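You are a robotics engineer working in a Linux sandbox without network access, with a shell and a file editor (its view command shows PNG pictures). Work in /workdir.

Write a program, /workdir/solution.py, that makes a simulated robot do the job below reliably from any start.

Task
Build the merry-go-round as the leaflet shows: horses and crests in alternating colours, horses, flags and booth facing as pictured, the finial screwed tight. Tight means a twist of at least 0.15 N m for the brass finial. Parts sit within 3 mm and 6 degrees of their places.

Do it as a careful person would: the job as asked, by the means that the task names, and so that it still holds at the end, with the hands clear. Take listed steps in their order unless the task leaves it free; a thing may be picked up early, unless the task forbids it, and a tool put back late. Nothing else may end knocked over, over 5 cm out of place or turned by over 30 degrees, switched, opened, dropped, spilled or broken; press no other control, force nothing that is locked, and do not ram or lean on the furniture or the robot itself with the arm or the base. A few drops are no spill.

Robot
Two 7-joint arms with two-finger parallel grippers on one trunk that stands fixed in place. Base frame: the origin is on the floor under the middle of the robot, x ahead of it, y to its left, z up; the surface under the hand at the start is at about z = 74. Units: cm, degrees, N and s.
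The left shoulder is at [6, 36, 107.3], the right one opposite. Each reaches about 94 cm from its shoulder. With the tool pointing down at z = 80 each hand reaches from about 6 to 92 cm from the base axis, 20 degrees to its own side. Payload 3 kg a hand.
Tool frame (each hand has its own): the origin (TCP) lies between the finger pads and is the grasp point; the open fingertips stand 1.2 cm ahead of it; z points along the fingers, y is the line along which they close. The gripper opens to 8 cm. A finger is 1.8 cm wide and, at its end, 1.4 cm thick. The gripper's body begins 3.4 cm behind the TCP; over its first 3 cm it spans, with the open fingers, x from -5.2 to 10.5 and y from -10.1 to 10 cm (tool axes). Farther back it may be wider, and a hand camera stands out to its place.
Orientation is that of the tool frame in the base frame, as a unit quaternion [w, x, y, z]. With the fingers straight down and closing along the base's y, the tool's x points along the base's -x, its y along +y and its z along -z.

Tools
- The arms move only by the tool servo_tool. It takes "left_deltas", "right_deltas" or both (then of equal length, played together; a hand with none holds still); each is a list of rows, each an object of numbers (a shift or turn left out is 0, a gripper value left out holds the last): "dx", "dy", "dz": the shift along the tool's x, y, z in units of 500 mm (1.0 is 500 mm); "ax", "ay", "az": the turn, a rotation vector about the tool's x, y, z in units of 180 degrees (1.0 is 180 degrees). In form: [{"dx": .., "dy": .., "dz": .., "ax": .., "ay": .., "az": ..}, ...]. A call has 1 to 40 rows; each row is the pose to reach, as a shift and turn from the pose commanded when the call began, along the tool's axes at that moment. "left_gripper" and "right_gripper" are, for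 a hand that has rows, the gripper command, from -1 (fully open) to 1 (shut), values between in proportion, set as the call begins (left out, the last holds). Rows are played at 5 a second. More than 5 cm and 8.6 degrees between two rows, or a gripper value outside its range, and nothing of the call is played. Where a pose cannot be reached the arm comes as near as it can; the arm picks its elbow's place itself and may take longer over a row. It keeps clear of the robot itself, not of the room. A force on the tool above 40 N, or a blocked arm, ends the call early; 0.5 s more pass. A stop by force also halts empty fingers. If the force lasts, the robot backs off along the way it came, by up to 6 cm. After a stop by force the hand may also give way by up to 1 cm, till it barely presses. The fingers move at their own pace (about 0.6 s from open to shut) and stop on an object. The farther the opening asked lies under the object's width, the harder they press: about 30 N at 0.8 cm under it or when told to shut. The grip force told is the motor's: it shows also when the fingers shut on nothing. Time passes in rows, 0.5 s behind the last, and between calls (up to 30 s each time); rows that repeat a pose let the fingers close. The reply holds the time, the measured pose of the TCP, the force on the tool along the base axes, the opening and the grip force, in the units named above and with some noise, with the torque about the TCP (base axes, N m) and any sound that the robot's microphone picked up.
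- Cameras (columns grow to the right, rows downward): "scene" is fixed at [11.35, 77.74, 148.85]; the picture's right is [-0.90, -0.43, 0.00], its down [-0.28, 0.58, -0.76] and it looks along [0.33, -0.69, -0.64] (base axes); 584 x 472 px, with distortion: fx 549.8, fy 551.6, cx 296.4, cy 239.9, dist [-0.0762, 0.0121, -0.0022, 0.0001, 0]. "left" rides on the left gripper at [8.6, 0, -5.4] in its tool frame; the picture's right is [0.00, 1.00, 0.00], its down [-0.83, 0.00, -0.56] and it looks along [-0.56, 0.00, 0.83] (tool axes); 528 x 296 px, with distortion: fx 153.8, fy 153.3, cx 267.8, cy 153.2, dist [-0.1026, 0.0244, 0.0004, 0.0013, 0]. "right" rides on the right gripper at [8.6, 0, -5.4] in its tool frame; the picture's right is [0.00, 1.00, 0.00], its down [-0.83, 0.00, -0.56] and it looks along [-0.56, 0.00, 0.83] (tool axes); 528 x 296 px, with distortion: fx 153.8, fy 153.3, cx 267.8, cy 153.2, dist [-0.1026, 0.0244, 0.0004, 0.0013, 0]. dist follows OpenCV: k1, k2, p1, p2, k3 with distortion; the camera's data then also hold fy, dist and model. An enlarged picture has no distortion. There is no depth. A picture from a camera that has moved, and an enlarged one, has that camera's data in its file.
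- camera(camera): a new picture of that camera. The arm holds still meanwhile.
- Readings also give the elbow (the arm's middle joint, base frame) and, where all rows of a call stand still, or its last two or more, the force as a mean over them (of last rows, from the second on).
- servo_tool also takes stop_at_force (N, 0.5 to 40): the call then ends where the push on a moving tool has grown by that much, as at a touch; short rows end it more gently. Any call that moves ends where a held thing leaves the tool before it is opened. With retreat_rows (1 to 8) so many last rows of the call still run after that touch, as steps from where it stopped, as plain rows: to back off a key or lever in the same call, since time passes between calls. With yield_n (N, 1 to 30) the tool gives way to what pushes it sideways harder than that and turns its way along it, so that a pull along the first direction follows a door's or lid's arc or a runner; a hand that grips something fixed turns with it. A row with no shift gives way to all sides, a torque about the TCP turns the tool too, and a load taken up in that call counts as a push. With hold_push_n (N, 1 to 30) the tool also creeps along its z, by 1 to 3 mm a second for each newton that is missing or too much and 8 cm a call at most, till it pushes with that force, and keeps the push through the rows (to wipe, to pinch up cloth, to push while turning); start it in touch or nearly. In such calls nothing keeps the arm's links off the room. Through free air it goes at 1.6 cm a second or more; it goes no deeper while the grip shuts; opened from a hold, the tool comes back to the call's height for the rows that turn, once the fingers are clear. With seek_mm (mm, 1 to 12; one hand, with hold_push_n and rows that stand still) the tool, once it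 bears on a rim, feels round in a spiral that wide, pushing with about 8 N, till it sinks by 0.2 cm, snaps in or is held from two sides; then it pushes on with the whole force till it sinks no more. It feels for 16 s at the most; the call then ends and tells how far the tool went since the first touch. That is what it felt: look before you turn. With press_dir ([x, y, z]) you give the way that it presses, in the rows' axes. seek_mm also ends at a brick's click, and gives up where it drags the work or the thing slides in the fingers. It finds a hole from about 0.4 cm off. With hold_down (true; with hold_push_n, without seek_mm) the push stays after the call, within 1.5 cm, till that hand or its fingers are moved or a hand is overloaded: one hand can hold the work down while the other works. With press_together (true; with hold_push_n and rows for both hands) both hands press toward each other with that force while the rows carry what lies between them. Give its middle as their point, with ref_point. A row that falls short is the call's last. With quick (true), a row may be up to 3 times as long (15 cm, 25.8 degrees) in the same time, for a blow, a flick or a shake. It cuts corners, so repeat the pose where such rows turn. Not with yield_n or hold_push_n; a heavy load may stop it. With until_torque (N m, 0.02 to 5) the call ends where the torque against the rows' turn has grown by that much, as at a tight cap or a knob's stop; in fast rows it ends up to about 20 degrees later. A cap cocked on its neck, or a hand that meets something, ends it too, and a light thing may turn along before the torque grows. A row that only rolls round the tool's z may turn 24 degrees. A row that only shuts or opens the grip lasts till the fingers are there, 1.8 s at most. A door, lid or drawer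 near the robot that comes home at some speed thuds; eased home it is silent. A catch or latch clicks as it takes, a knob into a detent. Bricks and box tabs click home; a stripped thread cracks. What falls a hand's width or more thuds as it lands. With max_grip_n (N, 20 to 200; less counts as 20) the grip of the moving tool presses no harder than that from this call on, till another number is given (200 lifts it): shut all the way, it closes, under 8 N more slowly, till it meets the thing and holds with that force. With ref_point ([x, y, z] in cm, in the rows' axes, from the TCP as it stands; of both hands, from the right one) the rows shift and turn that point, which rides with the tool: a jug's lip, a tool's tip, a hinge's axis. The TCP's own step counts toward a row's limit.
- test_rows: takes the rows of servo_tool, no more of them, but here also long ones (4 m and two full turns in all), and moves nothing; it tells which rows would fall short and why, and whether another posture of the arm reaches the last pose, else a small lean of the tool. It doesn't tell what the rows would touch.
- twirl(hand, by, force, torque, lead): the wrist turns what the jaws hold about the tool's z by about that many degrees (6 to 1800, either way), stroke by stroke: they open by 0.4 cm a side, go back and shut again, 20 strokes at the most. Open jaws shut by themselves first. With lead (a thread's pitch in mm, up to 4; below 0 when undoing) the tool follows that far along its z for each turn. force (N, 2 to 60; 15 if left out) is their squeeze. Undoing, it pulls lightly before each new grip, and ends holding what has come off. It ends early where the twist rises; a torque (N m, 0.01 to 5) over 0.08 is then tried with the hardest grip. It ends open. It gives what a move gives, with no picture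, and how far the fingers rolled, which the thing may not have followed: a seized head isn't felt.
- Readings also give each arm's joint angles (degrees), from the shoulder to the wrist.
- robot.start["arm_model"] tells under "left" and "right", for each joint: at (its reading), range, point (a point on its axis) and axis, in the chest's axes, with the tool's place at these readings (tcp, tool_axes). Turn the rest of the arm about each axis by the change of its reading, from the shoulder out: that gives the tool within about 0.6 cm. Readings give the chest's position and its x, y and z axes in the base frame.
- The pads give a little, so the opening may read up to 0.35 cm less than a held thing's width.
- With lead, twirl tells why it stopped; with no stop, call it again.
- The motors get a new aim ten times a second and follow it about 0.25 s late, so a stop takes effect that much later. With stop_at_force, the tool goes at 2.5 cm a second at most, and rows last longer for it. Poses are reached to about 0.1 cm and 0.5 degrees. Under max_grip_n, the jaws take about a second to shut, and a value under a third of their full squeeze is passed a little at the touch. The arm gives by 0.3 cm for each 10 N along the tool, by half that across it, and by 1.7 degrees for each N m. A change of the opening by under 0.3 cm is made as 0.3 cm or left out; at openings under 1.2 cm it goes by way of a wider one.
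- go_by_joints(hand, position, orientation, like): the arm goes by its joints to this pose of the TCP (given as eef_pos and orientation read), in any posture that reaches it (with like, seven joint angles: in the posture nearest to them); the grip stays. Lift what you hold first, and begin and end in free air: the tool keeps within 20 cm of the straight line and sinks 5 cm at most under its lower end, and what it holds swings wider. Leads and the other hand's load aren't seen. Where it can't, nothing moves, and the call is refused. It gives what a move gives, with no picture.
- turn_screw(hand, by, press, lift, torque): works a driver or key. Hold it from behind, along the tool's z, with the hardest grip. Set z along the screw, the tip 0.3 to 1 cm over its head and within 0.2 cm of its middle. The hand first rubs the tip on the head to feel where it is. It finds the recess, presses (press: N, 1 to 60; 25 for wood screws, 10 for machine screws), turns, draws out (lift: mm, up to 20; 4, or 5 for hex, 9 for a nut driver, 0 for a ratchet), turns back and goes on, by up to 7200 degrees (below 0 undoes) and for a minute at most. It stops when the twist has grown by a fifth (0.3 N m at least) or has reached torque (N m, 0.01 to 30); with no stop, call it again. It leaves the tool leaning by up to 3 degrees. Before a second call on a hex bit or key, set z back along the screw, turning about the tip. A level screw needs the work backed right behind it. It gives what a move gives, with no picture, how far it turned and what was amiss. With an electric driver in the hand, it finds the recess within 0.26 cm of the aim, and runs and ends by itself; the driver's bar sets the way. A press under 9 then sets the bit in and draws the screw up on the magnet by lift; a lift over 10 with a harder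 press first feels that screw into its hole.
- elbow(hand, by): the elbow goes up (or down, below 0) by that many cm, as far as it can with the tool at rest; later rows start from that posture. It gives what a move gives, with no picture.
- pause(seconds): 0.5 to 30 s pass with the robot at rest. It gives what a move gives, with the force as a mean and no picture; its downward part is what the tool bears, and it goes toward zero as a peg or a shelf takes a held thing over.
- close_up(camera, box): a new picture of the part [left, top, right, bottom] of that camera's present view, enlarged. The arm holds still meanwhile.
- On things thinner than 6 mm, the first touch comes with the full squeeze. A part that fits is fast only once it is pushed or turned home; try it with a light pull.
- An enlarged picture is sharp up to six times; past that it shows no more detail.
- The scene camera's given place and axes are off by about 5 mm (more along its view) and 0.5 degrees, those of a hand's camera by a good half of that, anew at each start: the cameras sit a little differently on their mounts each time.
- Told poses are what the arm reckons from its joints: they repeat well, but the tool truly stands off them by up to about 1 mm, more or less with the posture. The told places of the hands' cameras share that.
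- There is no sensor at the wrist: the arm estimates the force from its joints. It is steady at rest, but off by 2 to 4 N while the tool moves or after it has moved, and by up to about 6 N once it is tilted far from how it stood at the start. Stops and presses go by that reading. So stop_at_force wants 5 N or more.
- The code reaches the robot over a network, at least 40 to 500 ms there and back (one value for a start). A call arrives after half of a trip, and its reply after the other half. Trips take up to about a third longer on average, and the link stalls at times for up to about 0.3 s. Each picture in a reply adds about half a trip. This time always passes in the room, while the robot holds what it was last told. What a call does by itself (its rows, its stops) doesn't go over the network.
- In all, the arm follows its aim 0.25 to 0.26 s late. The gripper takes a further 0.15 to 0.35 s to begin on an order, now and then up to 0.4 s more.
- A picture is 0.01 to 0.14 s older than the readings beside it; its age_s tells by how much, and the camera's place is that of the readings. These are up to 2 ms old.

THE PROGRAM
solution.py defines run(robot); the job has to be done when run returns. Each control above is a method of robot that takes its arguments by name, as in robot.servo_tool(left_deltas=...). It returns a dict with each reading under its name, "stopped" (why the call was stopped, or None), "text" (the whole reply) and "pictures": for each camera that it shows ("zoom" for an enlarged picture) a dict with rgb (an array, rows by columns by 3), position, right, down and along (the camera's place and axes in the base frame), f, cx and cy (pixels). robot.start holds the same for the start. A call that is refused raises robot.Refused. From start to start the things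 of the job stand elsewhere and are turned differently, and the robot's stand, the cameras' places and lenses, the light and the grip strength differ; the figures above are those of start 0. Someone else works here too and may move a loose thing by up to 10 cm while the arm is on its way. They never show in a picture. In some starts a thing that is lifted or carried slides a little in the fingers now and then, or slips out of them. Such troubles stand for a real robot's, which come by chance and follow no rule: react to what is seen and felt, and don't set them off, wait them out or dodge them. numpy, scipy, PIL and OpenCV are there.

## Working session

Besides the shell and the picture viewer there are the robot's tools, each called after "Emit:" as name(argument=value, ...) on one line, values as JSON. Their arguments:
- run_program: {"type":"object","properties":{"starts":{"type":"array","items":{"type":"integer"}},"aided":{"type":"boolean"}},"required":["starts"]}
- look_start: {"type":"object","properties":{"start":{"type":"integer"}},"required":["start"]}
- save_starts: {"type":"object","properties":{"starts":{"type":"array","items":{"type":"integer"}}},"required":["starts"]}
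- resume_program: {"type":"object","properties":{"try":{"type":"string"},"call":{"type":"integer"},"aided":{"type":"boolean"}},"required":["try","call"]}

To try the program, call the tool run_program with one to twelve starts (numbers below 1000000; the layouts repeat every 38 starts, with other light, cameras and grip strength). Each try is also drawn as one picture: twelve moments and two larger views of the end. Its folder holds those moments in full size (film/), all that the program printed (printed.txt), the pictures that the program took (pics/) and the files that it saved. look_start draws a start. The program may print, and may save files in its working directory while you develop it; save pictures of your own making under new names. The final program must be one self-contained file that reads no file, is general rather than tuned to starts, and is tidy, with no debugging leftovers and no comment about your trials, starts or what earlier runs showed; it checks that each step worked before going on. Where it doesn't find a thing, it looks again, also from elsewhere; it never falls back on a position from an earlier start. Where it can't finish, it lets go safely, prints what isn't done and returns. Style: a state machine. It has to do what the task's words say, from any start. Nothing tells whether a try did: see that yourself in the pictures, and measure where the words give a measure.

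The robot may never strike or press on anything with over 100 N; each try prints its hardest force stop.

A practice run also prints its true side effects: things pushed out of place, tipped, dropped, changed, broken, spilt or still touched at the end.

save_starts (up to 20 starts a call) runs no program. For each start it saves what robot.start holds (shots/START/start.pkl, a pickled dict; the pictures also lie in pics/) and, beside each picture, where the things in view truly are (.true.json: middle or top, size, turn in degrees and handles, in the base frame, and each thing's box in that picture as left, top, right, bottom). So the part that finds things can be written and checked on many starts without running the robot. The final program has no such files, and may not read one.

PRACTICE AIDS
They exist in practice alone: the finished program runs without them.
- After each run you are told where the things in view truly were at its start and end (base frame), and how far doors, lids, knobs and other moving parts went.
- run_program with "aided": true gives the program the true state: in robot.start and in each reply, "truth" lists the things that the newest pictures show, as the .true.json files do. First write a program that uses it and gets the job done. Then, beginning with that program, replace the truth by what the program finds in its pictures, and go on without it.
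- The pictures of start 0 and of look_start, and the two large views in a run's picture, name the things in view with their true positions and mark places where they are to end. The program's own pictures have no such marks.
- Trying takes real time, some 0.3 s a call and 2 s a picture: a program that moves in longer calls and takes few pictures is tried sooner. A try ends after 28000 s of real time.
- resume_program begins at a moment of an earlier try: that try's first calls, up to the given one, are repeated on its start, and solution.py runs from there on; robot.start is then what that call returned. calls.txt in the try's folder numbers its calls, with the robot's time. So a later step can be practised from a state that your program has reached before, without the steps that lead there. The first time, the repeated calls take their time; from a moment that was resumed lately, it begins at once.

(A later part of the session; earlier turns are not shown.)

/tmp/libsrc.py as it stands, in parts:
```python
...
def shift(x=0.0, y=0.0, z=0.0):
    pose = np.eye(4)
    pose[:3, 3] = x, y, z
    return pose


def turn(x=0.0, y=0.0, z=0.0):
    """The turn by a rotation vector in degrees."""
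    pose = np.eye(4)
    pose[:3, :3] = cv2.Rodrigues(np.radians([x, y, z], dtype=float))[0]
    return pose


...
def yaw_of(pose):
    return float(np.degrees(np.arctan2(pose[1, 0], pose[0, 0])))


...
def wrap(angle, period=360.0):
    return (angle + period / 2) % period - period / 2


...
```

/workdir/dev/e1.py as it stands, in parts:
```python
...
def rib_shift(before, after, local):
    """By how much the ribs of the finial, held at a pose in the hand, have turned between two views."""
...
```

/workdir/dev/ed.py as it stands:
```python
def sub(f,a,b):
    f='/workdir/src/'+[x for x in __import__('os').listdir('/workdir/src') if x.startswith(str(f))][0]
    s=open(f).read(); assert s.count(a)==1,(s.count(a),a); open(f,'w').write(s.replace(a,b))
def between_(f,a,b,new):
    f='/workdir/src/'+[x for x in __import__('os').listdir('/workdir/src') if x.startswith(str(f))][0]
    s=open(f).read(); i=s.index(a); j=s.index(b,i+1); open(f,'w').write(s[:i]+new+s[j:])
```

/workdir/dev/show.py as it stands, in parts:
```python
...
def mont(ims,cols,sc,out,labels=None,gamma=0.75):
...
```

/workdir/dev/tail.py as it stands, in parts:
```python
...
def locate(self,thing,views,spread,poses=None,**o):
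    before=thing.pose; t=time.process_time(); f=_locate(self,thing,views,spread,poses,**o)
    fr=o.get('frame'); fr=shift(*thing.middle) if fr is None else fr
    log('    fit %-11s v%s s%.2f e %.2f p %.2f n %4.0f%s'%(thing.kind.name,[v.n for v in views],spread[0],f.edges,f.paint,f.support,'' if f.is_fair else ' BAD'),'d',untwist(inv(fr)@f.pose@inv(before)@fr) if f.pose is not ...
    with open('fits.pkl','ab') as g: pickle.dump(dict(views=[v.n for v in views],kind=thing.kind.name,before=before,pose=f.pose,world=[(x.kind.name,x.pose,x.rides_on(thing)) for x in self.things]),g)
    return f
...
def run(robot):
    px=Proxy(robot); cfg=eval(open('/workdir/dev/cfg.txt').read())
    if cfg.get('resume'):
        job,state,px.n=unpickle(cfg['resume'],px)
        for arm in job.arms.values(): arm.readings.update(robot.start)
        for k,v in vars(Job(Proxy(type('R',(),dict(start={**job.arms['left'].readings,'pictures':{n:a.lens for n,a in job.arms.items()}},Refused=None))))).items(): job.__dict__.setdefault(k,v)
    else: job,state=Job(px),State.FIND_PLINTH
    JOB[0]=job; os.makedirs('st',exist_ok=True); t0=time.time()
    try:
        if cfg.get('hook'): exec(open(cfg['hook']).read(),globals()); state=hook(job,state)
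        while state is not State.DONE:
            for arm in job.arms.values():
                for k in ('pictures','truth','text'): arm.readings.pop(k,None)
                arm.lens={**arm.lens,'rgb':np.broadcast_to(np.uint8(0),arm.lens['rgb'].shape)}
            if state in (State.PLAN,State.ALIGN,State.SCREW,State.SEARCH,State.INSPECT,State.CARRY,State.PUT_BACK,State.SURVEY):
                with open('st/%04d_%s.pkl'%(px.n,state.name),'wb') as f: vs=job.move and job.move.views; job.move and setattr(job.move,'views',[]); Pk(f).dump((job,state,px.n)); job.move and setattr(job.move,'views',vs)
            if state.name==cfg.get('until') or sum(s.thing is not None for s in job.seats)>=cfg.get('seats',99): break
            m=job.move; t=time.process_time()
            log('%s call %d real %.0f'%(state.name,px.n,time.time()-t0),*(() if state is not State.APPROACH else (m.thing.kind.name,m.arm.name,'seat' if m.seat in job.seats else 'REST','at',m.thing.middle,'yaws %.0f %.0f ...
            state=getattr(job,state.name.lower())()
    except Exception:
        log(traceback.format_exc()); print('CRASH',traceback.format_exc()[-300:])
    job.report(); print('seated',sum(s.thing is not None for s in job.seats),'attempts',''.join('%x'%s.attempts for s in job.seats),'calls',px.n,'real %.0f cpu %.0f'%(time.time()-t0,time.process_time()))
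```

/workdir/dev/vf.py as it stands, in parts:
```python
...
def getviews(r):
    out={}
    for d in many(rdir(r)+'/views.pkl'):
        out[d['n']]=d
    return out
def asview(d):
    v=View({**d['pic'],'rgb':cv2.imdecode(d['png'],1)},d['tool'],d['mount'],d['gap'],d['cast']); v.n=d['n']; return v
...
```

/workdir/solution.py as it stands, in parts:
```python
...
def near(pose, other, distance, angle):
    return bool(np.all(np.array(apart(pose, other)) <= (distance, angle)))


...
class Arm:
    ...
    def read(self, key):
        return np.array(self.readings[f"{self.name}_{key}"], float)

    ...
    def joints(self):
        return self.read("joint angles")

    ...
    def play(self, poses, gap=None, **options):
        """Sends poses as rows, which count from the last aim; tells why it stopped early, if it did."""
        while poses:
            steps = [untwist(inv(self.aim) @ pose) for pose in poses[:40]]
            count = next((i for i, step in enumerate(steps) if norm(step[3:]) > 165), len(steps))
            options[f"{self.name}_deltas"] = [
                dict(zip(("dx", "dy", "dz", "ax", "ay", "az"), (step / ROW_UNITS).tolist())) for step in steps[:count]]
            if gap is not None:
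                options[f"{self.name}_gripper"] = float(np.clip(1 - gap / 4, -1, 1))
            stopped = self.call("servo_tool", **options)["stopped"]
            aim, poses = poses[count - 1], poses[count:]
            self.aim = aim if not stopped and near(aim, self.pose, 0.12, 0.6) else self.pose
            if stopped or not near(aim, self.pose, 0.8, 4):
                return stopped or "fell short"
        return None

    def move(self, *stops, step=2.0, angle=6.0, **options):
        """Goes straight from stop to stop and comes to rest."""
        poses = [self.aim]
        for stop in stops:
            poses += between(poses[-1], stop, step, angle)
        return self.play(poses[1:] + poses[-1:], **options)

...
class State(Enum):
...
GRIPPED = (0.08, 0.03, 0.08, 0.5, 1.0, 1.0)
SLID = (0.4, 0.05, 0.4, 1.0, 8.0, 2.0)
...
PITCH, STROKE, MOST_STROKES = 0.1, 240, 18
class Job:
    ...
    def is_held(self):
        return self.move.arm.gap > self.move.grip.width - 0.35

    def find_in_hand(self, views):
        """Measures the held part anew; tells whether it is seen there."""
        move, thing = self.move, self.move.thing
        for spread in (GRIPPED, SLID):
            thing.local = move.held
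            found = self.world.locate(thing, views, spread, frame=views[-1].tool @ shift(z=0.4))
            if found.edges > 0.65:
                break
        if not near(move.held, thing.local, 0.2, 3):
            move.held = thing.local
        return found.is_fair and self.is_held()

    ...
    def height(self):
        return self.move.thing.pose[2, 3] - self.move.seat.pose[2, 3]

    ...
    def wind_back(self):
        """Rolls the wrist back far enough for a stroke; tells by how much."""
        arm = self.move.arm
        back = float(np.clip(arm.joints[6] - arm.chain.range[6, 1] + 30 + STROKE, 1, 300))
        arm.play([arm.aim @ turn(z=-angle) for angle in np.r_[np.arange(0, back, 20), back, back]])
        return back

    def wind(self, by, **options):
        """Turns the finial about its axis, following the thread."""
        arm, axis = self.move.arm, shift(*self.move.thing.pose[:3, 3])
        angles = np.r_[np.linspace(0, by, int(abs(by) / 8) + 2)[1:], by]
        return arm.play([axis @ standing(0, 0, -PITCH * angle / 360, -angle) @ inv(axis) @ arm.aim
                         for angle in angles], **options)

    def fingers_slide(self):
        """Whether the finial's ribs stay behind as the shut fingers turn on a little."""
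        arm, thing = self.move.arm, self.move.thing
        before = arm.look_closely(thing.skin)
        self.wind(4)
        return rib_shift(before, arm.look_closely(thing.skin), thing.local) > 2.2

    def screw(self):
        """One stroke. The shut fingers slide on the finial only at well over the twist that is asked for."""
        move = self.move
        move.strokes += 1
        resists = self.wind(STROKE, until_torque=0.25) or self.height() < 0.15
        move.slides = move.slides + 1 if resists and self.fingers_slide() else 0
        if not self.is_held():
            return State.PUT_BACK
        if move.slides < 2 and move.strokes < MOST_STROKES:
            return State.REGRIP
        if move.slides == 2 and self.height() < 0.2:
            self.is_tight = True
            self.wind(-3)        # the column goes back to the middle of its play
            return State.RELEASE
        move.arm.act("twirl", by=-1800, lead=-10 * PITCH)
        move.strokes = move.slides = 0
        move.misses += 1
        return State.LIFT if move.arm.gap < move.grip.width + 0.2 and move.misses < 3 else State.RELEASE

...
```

Emit:
resume_program(try="015_start1", call=382)

```text
start 1: the program ran to its end; ended at 3383 s after 1620 calls; force stops 0; side effects: none; picture: runs/023_start1/film.png
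truly, at the start (base frame, cm): fairground plinth middle [63.9, -2.1, 76.9], turned -93.0 degrees; round platform middle [72.3, 34.4, 75.8], turned 74.0 degrees; carousel horse middle [58.2, 37.4, 78.6], turned -90.0 degrees; carousel horse middle [53.0, 30.4, 78.6], turned -90.0 degrees; carousel horse middle [75.2, 18.5, 78.6], turned -90.0 degrees; carousel horse middle [53.0, 37.4, 78.6], turned -90.0 degrees; carousel horse middle [70.6, 18.5, 78.6], turned -90.0 degrees; carousel horse middle [66.0, 18.5, 78.6], turned -90.0 degrees; centre column middle [54.9, -28.7, 80.3], turned -87.0 degrees; upper deck middle [73.0, -36.9, 75.5], turned 151.0 degrees; painted crest middle [52.5, -20.2, 76.3], turned -87.0 degrees; painted crest middle [57.1, -20.0, 76.3], turned -87.0 degrees; painted crest middle [66.3, -19.5, 76.3], turned -87.0 degrees; painted crest middle [61.7, -19.7, 76.3], turned -87.0 degrees; painted crest middle [70.9, -19.2, 76.3], turned -87.0 degrees; painted crest middle [75.4, -19.0, 76.3], turned -87.0 degrees
truly, at the end (base frame, cm): fairground plinth middle [64.0, -2.0, 76.9], turned -95.0 degrees; round platform middle [65.7, -2.1, 77.3], turned 85.0 degrees; carousel horse middle [68.7, 2.4, 80.7], turned 145.0 degrees; carousel horse middle [63.3, 2.7, 80.7], turned -155.0 degrees; carousel horse middle [68.0, -7.0, 80.7], turned 25.0 degrees; carousel horse middle [62.6, -6.6, 80.7], turned -35.0 degrees; carousel horse middle [60.3, -1.7, 80.7], turned -95.0 degrees; carousel horse middle [71.0, -2.5, 80.7], turned 85.0 degrees; centre column middle [65.7, -2.1, 84.0], turned -98.0 degrees; upper deck middle [65.7, -2.1, 85.6], turned 141.0 degrees; painted crest middle [59.0, -1.0, 86.9], turned 80.0 degrees; painted crest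 middle [61.4, -7.4, 86.9], turned 141.0 degrees; painted crest middle [68.1, -8.7, 86.9], turned -159.0 degrees; painted crest middle [72.4, -3.3, 86.9], turned -100.0 degrees; painted crest middle [70.0, 3.1, 86.9], turned 141.0 degrees; painted crest middle [63.3, 4.2, 86.9], turned 21.0 degrees
CRASH  2032, in g
    try: r=f(**k)
           ~^^^^^
           ~~~~~~~~~~~~^^
Refused: row 1 steps farther than a row can; nothing moved

Not done: finial, booth, flag, flag
seated 16 attempts 1111111111111121c000 calls 2002 real 3894 cpu 232
```

```bash
cd /workdir; sed -n 1,75p runs/023_start1/log.txt | cut -c1-200; tail -30 runs/023_start1/log.txt | cut -c1-200
```

```text
PLAN call 382 real 0
APPROACH call 382 real 1 finial right seat at [ 73.51 -34.71  76.31] yaws 0 -3 leans 0 0 cost 1.48 None
  #383 servo_tool r rows 9 t 727 pos [ 73.53 -34.67  82.56] F [-0.7  1.6  0.3] gap 4.62 gf 0.1 J [ 24  44 -26  96  25  46 -14]  
    fit finial      v[384] s0.60 e 0.68 p 0.93 n  339 d [-0.18  0.01  0.05  0.18 -0.45 -1.27]  0.2s
GRASP call 384 real 3
  #385 servo_tool r rows 16 t 731 pos [ 73.27 -34.72  76.61] F [0.  2.1 1. ] gap 4.62 gf 0.0 J [ 23  51 -24  95  30  41 -15]  
    fit finial      v[386] s0.20 e 0.69 p 0.93 n  325 d [-0.01 -0.02 -0.   -0.04  0.05 -0.31]  0.2s
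  #387 servo_tool r rows 3 t 733 pos [ 73.27 -34.72  76.62] F [0.2 2.1 1.1] gap 2.55 gf 28.1 J [ 23  51 -24  95  30  41 -15]  
LIFT call 387 real 8
  #388 servo_tool r rows 7 t 735 pos [ 73.31 -34.7   77.78] F [-1.1  1.1 -0.4] gap 2.55 gf 27.3 J [ 23  49 -25  95  29  42 -15]  
  #389 servo_tool r rows 5 t 736 pos [ 73.33 -34.65  79.59] F [ 0.   0.4 -1.8] gap 2.55 gf 28.1 J [ 24  47 -26  96  28  44 -14]  
    fit finial      v[390] s0.08 e 0.72 p 0.93 n  320 d [-0.05 -0.    0.04  0.14  0.54 -0.03]  0.1s
CARRY call 390 real 12
  #391 servo_tool r rows 18 t 741 pos [65.39 -2.12 93.82] F [-0.5  2.  -1.8] gap 2.55 gf 28.0 J [ 51  34 -26  94  17  56  23]  
ALIGN call 391 real 16
  #392 servo_tool r rows 9 t 744 pos [65.42 -2.14 93.86] F [-1.5  0.7  0.3] gap 2.55 gf 28.2 J [  30   31    0   94    1   54 -127]  
  #393 servo_tool r rows 2 t 744 pos [65.42 -2.14 93.82] F [0.  2.2 0.1] gap 2.55 gf 27.9 J [  28   31    2   94   -1   54 -140]  
    fit finial      v[394] s0.08 e 0.58 p 0.92 n  161 d [ 0.    0.    0.01 -0.04  0.03 -0.01]  0.1s
    fit finial      v[394] s0.40 e 0.63 p 0.91 n  162 d [-0.    0.    0.02 -0.06  1.29 -0.02]  0.0s
    fit plinth      v[394] s0.20 e 0.63 p 0.84 n 1050 d [ 0.03 -0.02 -0.01 -0.21  0.04  0.25]  1.0s
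    fit canopy      v[394] s0.05 e 0.58 p 0.86 n  378 d [ 0.01  0.    0.   -0.12 -0.2   0.05]  0.1s
  #395 servo_tool r rows 6 t 748 pos [65.7  -2.14 92.  ] F [ 0.1  0.3 -0.7] gap 2.55 gf 28.0 J [  27   34    3   92   -1   55 -141]  
    fit finial      v[396] s0.08 e 0.63 p 0.86 n  198 d [ 0.01  0.   -0.    0.02  0.36  0.01]  0.1s
    fit finial      v[396] s0.40 e 0.62 p 0.85 n  189 d [ 0.03  0.   -0.01  0.11  1.22  0.03]  0.1s
    fit plinth      v[396] s0.20 e 0.58 p 0.90 n 1087 d [-0.02  0.03  0.01  0.08 -0.09  0.11]  1.0s
    fit canopy      v[396] s0.05 e 0.64 p 0.84 n  410 d [-0.03  0.    0.03  0.03 -0.2   0.54]  0.1s
  #397 servo_tool r rows 2 t 750 pos [65.58 -2.18 91.67] F [ 0.4  1.3 -0.4] gap 2.55 gf 27.9 J [  27   34    3   93   -1   55 -141]  
INSERT call 397 real 28
  #398 servo_tool r rows 10 t 752 pos [65.63 -2.13 91.19] F [ 2.2  0.7 -1.4] gap 2.55 gf 27.9 J [  27   34    3   93   -1   54 -141] STOP stopped in row 9 (right hand): the force on the tool changed b
  #399 servo_tool r rows 7 t 754 pos [65.6  -2.12 91.19] F [0.2 0.9 0.1] gap 2.55 gf 28.2 J [  27   34    3   93   -1   54 -141] STOP stopped in row 6 (right hand): the force on the tool changed by as
SCREW call 399 real 35
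  #400 servo_tool r rows 21 t 759 pos [65.41 -2.14 91.16] F [ 0.6 -0.1 -1.2] gap 2.55 gf 28.0 J [ 51  36 -25  96  18  52  10]  
  #401 servo_tool r rows 11 t 762 pos [65.41 -2.07 91.15] F [ 1.9  1.  -1.5] gap 2.55 gf 28.1 J [ 62  40 -39  94  28  56  82]  
REGRIP call 401 real 53
  #402 servo_tool r rows 3 t 763 pos [65.41 -2.07 91.15] F [ 0.5  1.1 -0.9] gap 3.54 gf 0.1 J [ 62  40 -39  94  28  56  82]  
  #403 servo_tool r rows 9 t 766 pos [65.42 -2.   91.07] F [ 0.3  0.5 -0.2] gap 3.54 gf 0.1 J [ 39  34 -10  95   6  52 -65]  
  #404 servo_tool r rows 5 t 767 pos [65.44 -1.99 91.09] F [ 0.2  0.9 -0.1] gap 3.54 gf 0.0 J [  28   34    2   94   -3   52 -133]  
    fit plinth      v[405] s0.20 e 0.57 p 0.84 n 1076 d [ 0.02 -0.04 -0.01 -0.02 -0.02 -2.74]  1.2s
    fit canopy      v[405] s0.05 e 0.62 p 0.79 n  411 d [ 0.   -0.01 -0.01 -0.04 -0.07 -1.18]  0.1s
    fit finial      v[405] s0.20 e 0.64 p 0.78 n  214 d [ 0.09  0.01  0.   -0.07 -0.    0.01]  0.1s
  #406 servo_tool r rows 2 t 770 pos [65.47 -2.12 91.1 ] F [-0.6  1.2  0.1] gap 3.54 gf 0.1 J [  27   34    3   94   -2   52 -134]  
  #407 servo_tool r rows 3 t 771 pos [65.46 -2.15 90.98] F [ 0.3  0.9 -0.1] gap 2.53 gf 27.8 J [  27   34    3   95   -2   52 -135]  
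SCREW call 407 real 62
  #408 servo_tool r rows 21 t 776 pos [65.44 -2.2  90.96] F [0.7 0.8 0.2] gap 2.53 gf 27.5 J [ 51  36 -25  94  19  53  16]  
  #409 servo_tool r rows 11 t 778 pos [65.44 -2.17 90.94] F [ 1.6  2.2 -1. ] gap 2.53 gf 27.8 J [ 61  41 -39  94  29  56  88]  
REGRIP call 409 real 84
  #410 servo_tool r rows 3 t 780 pos [65.43 -2.17 91.01] F [-1.2  1.3 -0.7] gap 3.52 gf 0.0 J [ 61  41 -38  93  29  56  88]  
  #411 servo_tool r rows 9 t 782 pos [65.4  -2.14 90.98] F [-0.8  0.6 -0.9] gap 3.52 gf 0.0 J [ 39  34 -11  94   8  52 -60]  
  #412 servo_tool r rows 5 t 784 pos [65.45 -2.19 90.98] F [ 0.1  1.1 -2.1] gap 3.52 gf 0.2 J [  28   34    2   95   -1   52 -134]  
    fit plinth      v[413] s0.20 e 0.57 p 0.87 n 1046 d [-0.01  0.01 -0.01 -0.    0.08  0.11]  1.3s
    fit canopy      v[413] s0.05 e 0.63 p 0.80 n  393 d [ 0.01 -0.    0.   -0.03 -0.07 -0.07]  0.1s
    fit finial      v[413] s0.20 e 0.64 p 0.79 n  212 d [ 0.19 -0.07 -0.01 -0.1  -0.03  0.03]  0.1s
  #414 servo_tool r rows 2 t 786 pos [65.53 -2.18 90.98] F [-2.   1.  -0.2] gap 3.52 gf 0.1 J [  28   34    2   94   -1   52 -133]  
  #415 servo_tool r rows 3 t 788 pos [65.53 -2.17 90.98] F [-1.4  1.1 -0.1] gap 2.53 gf 27.9 J [  28   34    2   94   -1   52 -133]  
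SCREW call 415 real 96
  #416 servo_tool r rows 21 t 790 pos [65.53 -2.14 90.98] F [ 0.8  2.8 -0.1] gap 2.53 gf 27.9 J [  31   34   -2   94    1   52 -110] STOP stopped in row 4 (right hand): the torque grew by the amount a
  #418 servo_tool r rows 2 t 791 pos [65.54 -2.16 90.98] F [ 0.2  2.1 -1.2] gap 2.53 gf 28.3 J [  32   34   -2   94    2   52 -106]  
  ribs 0.0 height 0.48
REGRIP call 419 real 103
  #420 servo_tool r rows 3 t 793 pos [65.54 -2.16 90.97] F [ 0.1  1.8 -1.1] gap 3.52 gf 0.0 J [  32   34   -2   94    2   52 -106]  
  #421 servo_tool r rows 5 t 794 pos [65.51 -2.17 90.96] F [ 0.7  0.8 -0.1] gap 3.52 gf 0.1 J [  24   34    7   95   -4   52 -148]  
    fit plinth      v[422] s0.20 e 0.61 p 0.90 n 1060 d [ 0.01 -0.05 -0.02 -0.01  0.06  0.02]  1.4s
    fit canopy      v[422] s0.05 e 0.66 p 0.82 n  387 d [-0.    0.   -0.01  0.07  0.05 -0.21]  0.1s
    fit finial      v[422] s0.20 e 0.64 p 0.74 n  203 d [ 0.03  0.05  0.02 -0.03 -0.07  0.02]  0.1s
  #423 servo_tool r rows 2 t 797 pos [65.61 -2.19 90.97] F [1.  0.  0.5] gap 3.52 gf 0.1 J [  24   34    7   94   -4   52 -148]  
  #424 servo_tool r rows 3 t 798 pos [65.61 -2.18 90.97] F [1.  0.2 0.6] gap 2.53 gf 27.7 J [  24   34    7   94   -5   52 -148]  
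SCREW call 424 real 112
  #425 servo_tool r rows 21 t 804 pos [65.6  -2.22 90.95] F [-0.6  0.9  0. ] gap 2.53 gf 28.2 J [ 48  36 -22  94  16  53   3]  
  #426 servo_tool r rows 11 t 805 pos [65.61 -2.21 90.94] F [-0.2  1.5 -0.7] gap 2.53 gf 27.7 J [ 53  38 -28  94  21  54  31] STOP stopped in row 5 (right hand): the torque grew by the amount asked; t
  #428 servo_tool r rows 2 t 806 pos [65.62 -2.22 90.94] F [-1.   1.1 -0.2] gap 2.53 gf 27.7 J [ 53  38 -29  94  21  54  35]  
  ribs 0.0 height 0.51
REGRIP call 429 real 130
  #430 servo_tool r rows 3 t 808 pos [65.62 -2.22 90.94] F [-0.7  1.  -0.3] gap 3.52 gf 0.2 J [ 53  38 -29  94  21  54  35]  
  #431 servo_tool r rows 9 t 810 pos [65.56 -2.23 90.92] F [0.4 0.7 0. ] gap 3.52 gf 0.1 J [  30   34   -1   95    1   52 -114]  
  #432 servo_tool r rows 3 t 812 pos [65.68 -2.22 90.94] F [-0.2  1.3  0.6] gap 3.52 gf 0.2 J [  26   34    4   94   -3   52 -136]  
  #1998 servo_tool r rows 21 t 3375 pos [65.75 -2.07 90.68] F [-1.8  1.3  3.5] gap 2.55 gf 28.1 J [21 35 10 94 -8 52  1]  
  #1999 servo_tool r rows 11 t 3379 pos [65.9  -2.14 90.69] F [-0.2 -2.   5.8] gap 2.51 gf 28.1 J [32 35 -3 93  2 53 72]  
REGRIP call 1999 real 3886
  #2000 servo_tool r rows 3 t 3380 pos [65.89 -2.19 90.68] F [-0.4  0.3 -0.2] gap 3.5 gf 0.1 J [32 35 -3 93  2 52 72]  
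  #2001 servo_tool r rows 9 t 3383 pos [65.82 -2.04 90.36] F [-0.4 -0.3 -1.1] gap 3.5 gf 0.2 J [  9  38  25  93 -19  53 -76]  
  #2002 servo_tool REFUSED row 1 steps farther than a row can; nothing moved
Traceback (most recent call last):
  File "solution.py", line 2110, in run
    state=getattr(job,state.name.lower())()
  File "solution.py", line 1967, in regrip
    self.wind_back()
    ~~~~~~~~~~~~~~^^
  File "solution.py", line 1927, in wind_back
    arm.play([arm.aim @ turn(z=-angle) for angle in np.r_[np.arange(0, back, 20), back, back]])
    ~~~~~~~~^^^^^^^^^^^^^^^^^^^^^^^^^^^^^^^^^^^^^^^^^^^^^^^^^^^^^^^^^^^^^^^^^^^^^^^^^^^^^^^^^^^
  File "solution.py", line 914, in play
    stopped = self.call("servo_tool", **options)["stopped"]
              ~~~~~~~~~^^^^^^^^^^^^^^^^^^^^^^^^^
  File "solution.py", line 895, in call
    reply = getattr(self.robot, control)(**arguments)
  File "solution.py", line 2032, in g
    try: r=f(**k)
           ~^^^^^
Refused: row 1 steps farther than a row can; nothing moved
```

```bash
cd /workdir && python dev/sl.py 023 6 | sed -E 's/\[(REG|ALI) [^]]*\]\]?//g; s/<SCR #[0-9]+ STOP stopp[a-z ]*>/!/g; s/ +/ /g' | cut -c1-1500 | head -20; grep -n "twirl" runs/023_start1/log.txt | cut -c1-330 | head -12; grep -E "^  #[0-9]+ servo_tool r rows (11|21) " runs/023_start1/log.txt | head -70 | awk '{printf "%s:%s ", $1,$11}'
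```

```text
== 023_start1
#382 finial r y0>-3: <INS #398 STOP stopp> <INS #399 STOP stopp> ! r0.0/0.48 ! r0.0/0.51 ! r0.0/0.44 ! r0.0/0.26 ! r0.0/0.16 ! r0.0/0.10 ! r0.0/0.07 ! r0.8/0.13 ! r1.0/0.10 ! r2.0/0.08 ! r1.8/0.05 ! r2.0/0.07 ! r0.0/0.07 [CHE plinth v563 e0.54 p0.75 d[ 0.01 0.1 -0.02 0.3 -0.23 6.94]] [CHE canopy v563 e0.64 p0.79] [CHE finial v563 e0.61 p0.79 d[ 0.04 -0.04 -0.14 0.46 0.42 114.4 ]]
#563 finial r y0>0: [APP finial v566 e0.60 p0.78] [GRA finial v568 e0.63 p0.78] r0.0/0.21 ! r0.0/0.11 r0.0/0.10 r0.0/0.04 ! r0.5/0.02 ! r1.2/0.03 ! r0.0/0.05 ! r0.0/0.03 r4.5/-0.02 ! r0.0/0.03 ! r0.0/0.03 ! r0.2/0.04 ! r0.0/0.07 ! r0.0/0.05 ! r0.0/0.02 ! r0.0/0.04 ! r0.0/0.05 ! r0.0/0.07 [CHE plinth v739 e0.64 p0.85 d[-0.01 -0.02 -0.05 -0.18 0.18 5.61]] [CHE canopy v739 e0.64 p0.73] [CHE finial v739 e0.77 p0.70 d[ -0.07 0.14 -0.29 -0.34 -0.19 174.98]]
#739 finial r y-1>-1: [APP finial v742 e0.60 p0.79] ! r0.0/0.12 ! r0.0/0.05 ! r0.0/0.05 ! r1.2/0.05 ! r1.5/0.07 ! r0.0/0.03 ! r0.0/0.05 ! r1.2/0.05 ! r0.0/0.05 ! r0.0/0.02 ! r0.0/0.05 ! r0.0/0.06 ! r0.2/0.06 ! r0.0/0.05 ! r0.0/0.06 ! r0.0/0.05 ! r0.0/0.05 ! r0.0/0.06 [CHE plinth v909 e0.59 p0.85 d[-0.03 0.08 0.01 0.17 0.11 5.63]] [CHE canopy v909 e0.65 p0.71] [CHE finial v909 e0.68 p0.74 d[ -0.01 0.06 -0.43 0.26 0.67 119.98]]
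#909 finial r y-0>-0: [APP finial v912 e0.62 p0.79] [GRA finial v914 e0.64 p0.71] r0.0/0.09 ! r0.0/-0.05 ! r0.0/-0.02 ! r0.0/-0.03 ! r0.0/0.07 ! r0.0/-0.01 ! r0.0/0.05 ! r0.0/0.04 ! r0.0/0.03 ! r0.0/0.03 ! r0.0/0.05 ! r0.0/0.06 ! r0.0/0.13 ! r0.0/0.14 ! r0.0/0.13 ! r0.0/0.13 ! r0.0/0.13 ! r0.0/0.14 [CHE plinth v1077 e0.50 p0.86 d[-0.1 0.01 0.09 -0.32 0.5 6.57]] [CHE canopy v1077 e0.64 p0.71] [CHE finial v1077 e0.72 p0.82 d[ -0.03 0.07 -0.12 0.36 -0.87 147.55]]
#1077 finial r y-2>-2: [APP finial v1080 e0.62 p0.82] [GRA finial v1082 e0.63 p0.75] r0.0/0.28 r0.0/0.10 ! r0.0/0.05 ! r0.0/0.04 ! r0.0/0.06 ! r0.0/0.08 ! r0.0/0.09 ! r0.0/0.09 ! r0.0/0.08 ! r0.0/0.07 ! r0.0/0.05 ! r0.0/0.05 ! r0.0/0.03 ! r0.0/0.05 ! r1.5/0.06 ! r0.0/0.03 ! r0.0/0.03 [CHE plinth v1248 e0.64 p0.87 d[-0.04 0.02 0.04 0. 0.33 4.73]] [CHE canopy v1248 e0.63 p0.82] [CHE finial v1248 e0.73 p0.74 d[ -0.14 0.1 -0.07 -0.98 -1.65 168.78]]
#1248 finial r y-3>-3: [APP finial v1251 e0.59 p0.80] [GRA finial v1253 e0.63 p0.79] r0.0/0.27 r0.0/0.10 ! r0.5/0.03 ! r0.0/0.01 r4.5/-0.05 ! r-0.2/-0.00 ! r0.0/0.05 ! r0.0/0.02 ! r0.0/0.05 ! r0.0/0.03 ! r0.0/0.02 ! r0.0/0.02 ! r0.0/0.05 ! r0.0/0.03 ! r0.0/0.03 ! r0.0/0.06 ! r-0.2/0.05 [CHE plinth v1419 e0.62 p0.86 d[-0.03 0.01 -0.01 -0.12 0.31 6.54]] [CHE canopy v1419 e0.62 p0.82] [CHE finial v1419 e0.75 p0.63 d[ -0.04 0.06 -0.22 -0.06 -0.44 169.45]]
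#1419 finial r y-2>-2: [APP finial v1422 e0.62 p0.78] [GRA finial v1424 e0.65 p0.73] ! r0.0/0.09 r4.8/0.12 ! r0.0/0.08 ! r1.5/0.06 ! r1.8/0.04 ! r0.0/0.03 r3.8/0.10 ! r0.0/0.12 ! r2.2/0.07 ! r0.0/0.05 r4.0/0.06 ! r0.0/0.08 ! r2.0/0.06 ! r2.2/0.04 ! r0.0/0.04 ! r0.0/0.03 ! r0.0/0.05 ! r0.0/0.03 [CHE plinth v1595 e0.54 p0.84 d[-0.07 -0. -0.01 -0.13 0.26 5.7 ]] [CHE canopy v1595 e0.65 p0.74] [CHE finial v1595 e0.70 p0.78 d[ -0.15 0.04 -0.38 -0.7 0.95 114.91]]
#1595 finial r y-2>-2: [APP finial v1598 e0.62 p0.81] [GRA finial v1600 e0.61 p0.71] ! r0.0/0.06 ! r0.0/0.07 ! r0.0/0.05 ! r0.2/0.06 ! r0.0/0.06 ! r0.0/0.07 ! r0.5/0.07 ! r0.0/0.06 ! r0.0/0.06 ! r1.0/0.05 ! r0.0/0.10 ! r0.0/0.06 ! r2.0/0.07 ! r0.0/0.07 ! r1.5/0.11 ! r0.0/0.06 ! r1.0/0.10 ! r0.0/0.06 [CHE plinth v1765 e0.59 p0.85 d[-0.04 0.02 0.03 -0.08 0.04 6.97]] [CHE canopy v1765 e0.64 p0.78] [CHE finial v1765 e0.76 p0.78 d[ -0.04 0.03 -0.3 -0.06 0.18 -158.69]]
#1765 finial r y-3>-3: [APP finial v1767 e0.61 p0.79] [GRA finial v1769 e0.63 p0.69] ! r0.0/0.02 ! r0.2/0.07 ! r1.2/0.09 ! r0.8/0.08 ! r1.0/0.06 ! r1.8/0.16 ! r0.0/0.14 r3.2/0.02 ! r0.0/0.08 ! r0.0/0.04 ! r0.2/0.10 ! r1.8/0.07 ! r0.0/0.08 ! r0.0/0.06 ! r0.0/0.11 ! r2.2/0.09 ! r0.0/0.03 ! r0.0/0.06 [CHE plinth v1934 e0.64 p0.87 d[-0.07 0.01 0. -0.06 0.31 5.6 ]] [CHE canopy v1934 e0.65 p0.70] [CHE finial v1934 e0.67 p0.79 d[ -0.15 0. -0.44 -0.47 0.37 116.44]]
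#1934 finial r y-3>-3: [APP finial v1937 e0.62 p0.85] ! r1.5/0.07 ! r0.0/0.09 ! r0.0/0.06 r3.2/0.06 ! r0.2/0.11 ! r1.5/0.11 <#2002 servo_tool REFUSED row 1 steps farther than a row can; nothing moved>
Traceback (most recent call last):
 File "solution.py", line 2110, in run
 state=getattr(job,state.name.lower())()
 File "solution.py", line 1967, in regrip
 self.wind_back()
 ~~~~~~~~~~~~~~^^
 File "solution.py", line 1927, in wind_back
 arm.play([arm.aim @ turn(z=-angle) for angle in np.r_[np.arange(0, back, 20), back, back]])
 ~~~~~~~~^^^^^^^^^^^^^^^^^^^^^^^^^^^^^^^^^^^^^^^^^^^^^^^^^^^^^^^^^^^^^^^^^^^^^^^^^^^^^^^^^^^
247:  #560 twirl r rows 0 t 1070 pos [65.53 -2.25 90.83] F [-0.2  1.6 -1.4] gap 3.92 gf 0.1 J [  -4   41   40   94  -31   56 -198]  fingers rolled: -800.0 strokes: 6
481:  #736 twirl r rows 0 t 1379 pos [65.5  -2.16 90.77] F [-0.2  0.9 -1.7] gap 4.05 gf 0.2 J [  28   34    2   94   -1   52 -154]  fingers rolled: -771.0 strokes: 6
709:  #906 twirl r rows 0 t 1639 pos [65.56 -2.24 90.99] F [-1.5  2.3 -1.3] gap 4.05 gf 0.1 J [  -4   42   40   94  -31   56 -193]  fingers rolled: -781.0 strokes: 6
935:  #1074 twirl r rows 0 t 1888 pos [65.65 -2.12 90.79] F [ 0.7  1.9 -0.7] gap 4.03 gf 0.1 J [  23   34    8   94   -6   52 -177]  fingers rolled: -821.0 strokes: 6
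1165:  #1245 twirl r rows 0 t 2165 pos [65.71 -2.11 90.7 ] F [-1.   1.2 -0.2] gap 4.03 gf 0.0 J [  25   34    5   94   -4   52 -156]  fingers rolled: -771.0 strokes: 6
1395:  #1416 twirl r rows 0 t 2449 pos [65.68 -2.15 90.73] F [ 0.4  0.7 -0.8] gap 3.96 gf 0.0 J [  26   34    4   94   -3   52 -157]  fingers rolled: -771.0 strokes: 6
1629:  #1592 twirl r rows 0 t 2745 pos [65.66 -2.08 90.95] F [ 1.3 -0.1 -1.5] gap 4.0 gf 0.1 J [  -4   42   41   92  -32   58 -195]  fingers rolled: -791.0 strokes: 6
1857:  #1762 twirl r rows 0 t 3002 pos [65.7  -2.16 90.8 ] F [-1.1  0.4 -1.5] gap 4.0 gf 0.1 J [   4   38   30   93  -22   54 -113]  fingers rolled: -387.0 strokes: 8
2084:  #1931 twirl r rows 0 t 3277 pos [65.61 -2.16 90.97] F [1.3 0.4 0.1] gap 4.03 gf 0.0 J [  -6   44   44   93  -35   58 -192]  fingers rolled: -791.0 strokes: 6
#400:91.16] #401:91.15] #408:90.96] #409:90.94] #416:90.98] #425:90.95] #426:90.94] #436:90.96] #445:90.93] #446:90.91] #453:90.83] #454:90.81] #461:90.8 #462:90.77] #469:90.73] #470:90.71] #480:90.68] #481:90.66] #491:90.48] #492:90.47] #502:90.56] #511:90.6] #520:90.51] #529:90.52] #538:90.54] #547:90.56] #556:90.58] #570:90.74] #580:90.6 #589:90.59] #590:90.56] #600:90.54] #601:90.53] #611:90.47] #620:90.5 #629:90.51] #638:90.51] #647:90.52] #648:90.5 #658:90.53] #667:90.52] #676:90.53] #685:90.53] #694:90.52] #703:90.49] #704:90.49] #714:90.5 #723:90.49] #732:90.6 #746:90.6 #756:90.54] #765:90.54] #774:90.58] #783:90.52] #792:90.55] #793:90.52] #803:90.57] #812:90.53] #821:90.47] #830:90.58] #839:90.54] #848:90.54] #857:90.55] #866:90.56] #875:90.57] #884:90.55] #893:90.57] #902:90.58] #908:97.01] #916:90.55] 
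```

```bash
cd /workdir/dev && cat > f3.py <<'EOF'
from st import *
V=getviews('023'); ns=sorted(V)
pairs=[(a,a+2) for a in ns if a+2 in V and a+1 not in V and 480<a<740]
print(pairs)
L=shift(z=1.85)@turn(y=180)
rows=[]
for a,b in pairs:
    va,vb=asview(V[a]),asview(V[b]); 
    print(a,'%.1f'%wrap(yaw_of(va.tool)-yaw_of(vb.tool)),rib_shift(va,vb,L),end=' | ')
ims=[]
for a,b in [pairs[i] for i in (2,4,6,14)]:
    for n in (a,b): ims.append(asview(V[n]).rgb[::-1,::-1][:,100:430])
mont(ims,4,1.4,'/workdir/pics/a.png',gamma=0.8)
EOF
python f3.py; grep -E -A12 "^  #502 " ../runs/023_start1/log.txt | cut -c1-180
```

```text
[(482, 484), (493, 495), (503, 505), (512, 514), (521, 523), (530, 532), (539, 541), (548, 550), (557, 559), (566, 568), (571, 573), (581, 583), (591, 593), (602, 604), (612, 614), (621, 623), (630, 632), (639, 641), (649, 651), (659, 661), (668, 670), (677, 679), (686, 688), (695, 697), (705, 707), (715, 717), (724, 726), (733, 735)]
482 4.2 0.0 | 493 3.8 0.0 | 503 3.7 0.0 | 512 3.5 0.75 | 521 3.6 1.0 | 530 3.5 2.0 | 539 3.6 1.75 | 548 4.0 2.0 | 557 3.7 0.0 | 566 -0.0 6.0 | 571 -0.0 0.0 | 581 4.1 0.0 | 591 3.9 0.0 | 602 3.8 0.0 | 612 3.7 0.25 | 621 3.9 1.25 | 630 4.1 0.0 | 639 3.9 0.0 | 649 4.0 4.5 | 659 4.2 0.0 | 668 4.2 0.0 | 677 3.6 0.25 | 686 4.1 0.0 | 695 3.9 0.0 | 705 3.7 0.0 | 715 4.0 0.0 | 724 4.1 0.0 | 733 4.1 0.0 |   #502 servo_tool r rows 21 t 938 pos [65.58 -2.2  90.56] F [-0.5  0.2 -1.1] gap 2.51 gf 28.0 J [ 29  34   1  95   0  51 -97] STOP stopped in row 6 (right hand): the torque grew by
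  #504 servo_tool r rows 2 t 939 pos [65.58 -2.2  90.56] F [-0.7  1.  -1.3] gap 2.51 gf 27.9 J [ 29  34   0  95   0  51 -93]  
  ribs 0.0 height 0.07
REGRIP call 505 real 359
  #506 servo_tool r rows 3 t 941 pos [65.58 -2.2  90.55] F [-0.1  0.4 -0.9] gap 3.52 gf 0.2 J [ 29  34   0  95   0  51 -93]  
  #507 servo_tool r rows 5 t 942 pos [65.56 -2.19 90.58] F [-0.9  1.8  0.3] gap 3.52 gf 0.0 J [  20   35   12   95   -8   51 -146]  
    fit plinth      v[508] s0.20 e 0.57 p 0.78 n 1006 d [-0.01 -0.08 -0.05 -0.1   0.07 -0.77]  1.2s
    fit canopy      v[508] s0.05 e 0.62 p 0.80 n  356 d [ 0.02 -0.    0.02 -0.09  0.1  -0.06]  0.1s
    fit finial      v[508] s0.20 e 0.75 p 0.55 n  198 d [ 0.06  0.06  0.04  0.02 -0.14 -0.02]  0.0s
  #509 servo_tool r rows 2 t 945 pos [65.7  -2.19 90.61] F [-0.2  1.8 -1. ] gap 3.52 gf 0.1 J [  20   35   12   94   -8   52 -146]  
  #510 servo_tool r rows 3 t 946 pos [65.7  -2.18 90.61] F [-0.4  1.8 -1.1] gap 2.53 gf 27.6 J [  20   35   12   94   -8   52 -146]  
SCREW call 510 real 368
  #511 servo_tool r rows 21 t 947 pos [65.7 -2.2 90.6] F [-0.2  0.8 -0.8] gap 2.51 gf 27.7 J [  21   35   10   94   -7   52 -133] STOP stopped in row 3 (right hand): the torque gre
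```

View /workdir/pics/a.png

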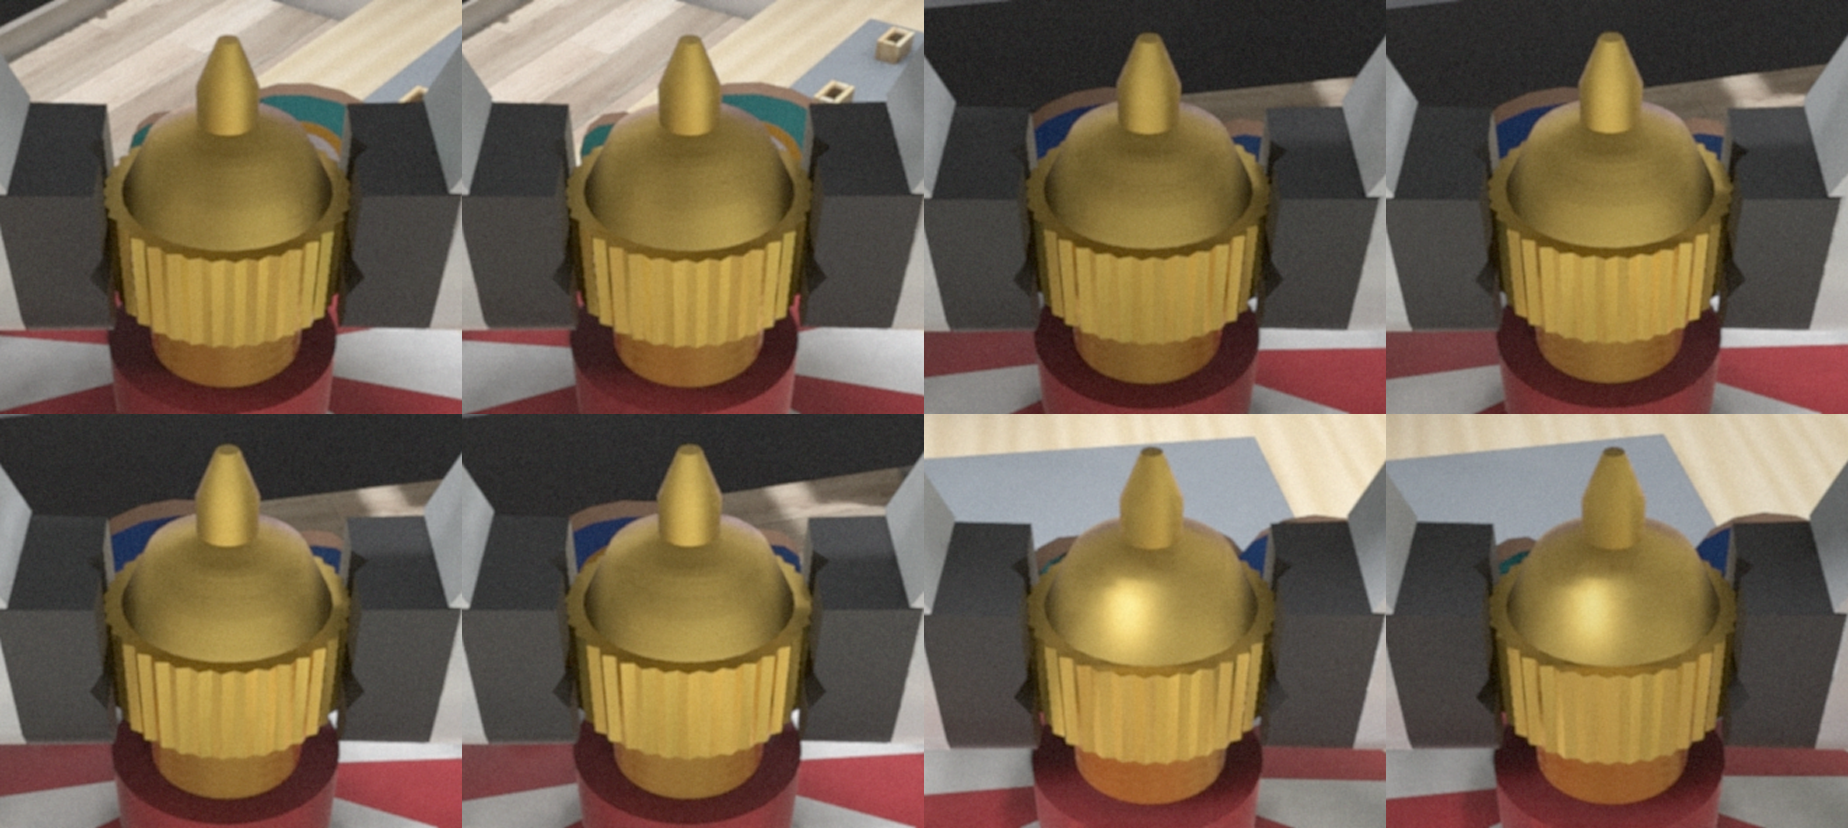

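```bash
cd /workdir/dev && cat > e1.py <<'EOF'
from ed import *
sub('30','''            aim, poses = poses[count - 1], poses[count:]
''','''            aim, poses = poses[count - 1], poses[count - 1:] if count < len(poses) else []
''')
between_('60','''        back = float(np.clip(''','''        return back''','''        back = float(np.clip(arm.joints[6] - arm.chain.range[6, 1] + 30 + STROKE, 1, 300))
        for _ in range(2):
            arm.play([arm.aim @ turn(z=-back / 2 * min(row / 8, 1)) for row in range(1, 10)])
''')
between_('60','''        resists = self.wind(STROKE''','''        if not self.is_held():''','''        resists = self.wind(STROKE, until_torque=0.45) or self.height() < 0.2 and self.fingers_slide()
        move.slides = move.slides + 1 if resists else 0
''')
sub('60','''        if move.slides < 2 and move.strokes < MOST_STROKES:
            return State.REGRIP
        if move.slides == 2 and self.height() < 0.2:
            self.is_tight = True
            self.wind(-3)        # the column goes back to the middle of its play
            return State.RELEASE
''','''        if move.slides >= 2 and self.height() < 0.2:
            self.is_tight = True
            self.wind(-4)        # the column goes back to the middle of its play
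            return State.RELEASE
        if move.slides < 4 and move.strokes < MOST_STROKES:
            return State.REGRIP
''')
between_('60','''        for spread in (GRIPPED, SLID):''','''        if not near(move.held''','''        thing.local, options = move.held, {"frame": views[-1].tool @ shift(z=0.4), "poses": [move.arm.pose @ move.held]}
        found = self.world.locate(thing, views, GRIPPED, **options)
        if found.edges < 0.72:
            slid = self.world.locate(thing, views, SLID, keep=False, **options)
            if slid.is_fair and slid.edges > found.edges + 0.07:
                found, thing.pose = slid, slid.pose
''')
EOF
python e1.py && cd .. && python - <<'EOF'
s=open('dev/tail.py').read()
s=s.replace(">=cfg.get('seats',99): break",">=cfg.get('seats',99) or time.time()-t0>cfg.get('limit',2400): break")
open('dev/tail.py','w').write(s)
EOF
echo "{'resume':'/workdir/runs/015_start1/st/0382_PLAN.pkl','limit':900}" > dev/cfg.txt; cat src/*.py dev/tail.py > solution.py;  python -c "import ast;ast.parse(open('solution.py').read())"
```

```text
(no output)
```

Emit:
resume_program(try="015_start1", call=382)

```text
start 1: the program ran to its end; ended at 1198 s after 213 calls; force stops 0; side effects: none; picture: runs/024_start1/film.png
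truly, at the start (base frame, cm): fairground plinth middle [63.9, -2.1, 76.9], turned -93.0 degrees; round platform middle [72.3, 34.4, 75.8], turned 74.0 degrees; carousel horse middle [58.2, 37.4, 78.6], turned -90.0 degrees; carousel horse middle [53.0, 30.4, 78.6], turned -90.0 degrees; carousel horse middle [75.2, 18.5, 78.6], turned -90.0 degrees; carousel horse middle [53.0, 37.4, 78.6], turned -90.0 degrees; carousel horse middle [70.6, 18.5, 78.6], turned -90.0 degrees; carousel horse middle [66.0, 18.5, 78.6], turned -90.0 degrees; centre column middle [54.9, -28.7, 80.3], turned -87.0 degrees; upper deck middle [73.0, -36.9, 75.5], turned 151.0 degrees; painted crest middle [52.5, -20.2, 76.3], turned -87.0 degrees; painted crest middle [57.1, -20.0, 76.3], turned -87.0 degrees; painted crest middle [66.3, -19.5, 76.3], turned -87.0 degrees; painted crest middle [61.7, -19.7, 76.3], turned -87.0 degrees; painted crest middle [70.9, -19.2, 76.3], turned -87.0 degrees; painted crest middle [75.4, -19.0, 76.3], turned -87.0 degrees
truly, at the end (base frame, cm): fairground plinth middle [63.9, -2.1, 76.9], turned -93.0 degrees; round platform middle [65.6, -2.2, 77.3], turned 87.0 degrees; carousel horse middle [68.4, 2.4, 80.7], turned 147.0 degrees; carousel horse middle [63.0, 2.6, 80.7], turned -153.0 degrees; carousel horse middle [68.1, -6.9, 80.7], turned 27.0 degrees; carousel horse middle [62.7, -6.8, 80.7], turned -33.0 degrees; carousel horse middle [60.2, -2.0, 80.7], turned -93.0 degrees; carousel horse middle [71.0, -2.3, 80.7], turned 87.0 degrees; centre column middle [65.6, -2.2, 84.0], turned -93.0 degrees; upper deck middle [65.6, -2.2, 85.6], turned 147.0 degrees; painted crest middle [58.8, -1.7, 86.9], turned 87.0 degrees; painted crest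 middle [61.8, -7.9, 86.9], turned 147.0 degrees; painted crest middle [68.6, -8.2, 86.9], turned -154.0 degrees; painted crest middle [72.5, -2.6, 86.9], turned -93.0 degrees; painted crest middle [69.3, 3.5, 86.9], turned 147.0 degrees; painted crest middle [62.5, 3.9, 86.9], turned 26.0 degrees
The merry-go-round is built and its finial is tight.
seated 20 attempts 11111111111111213311 calls 595 real 752 cpu 78
```

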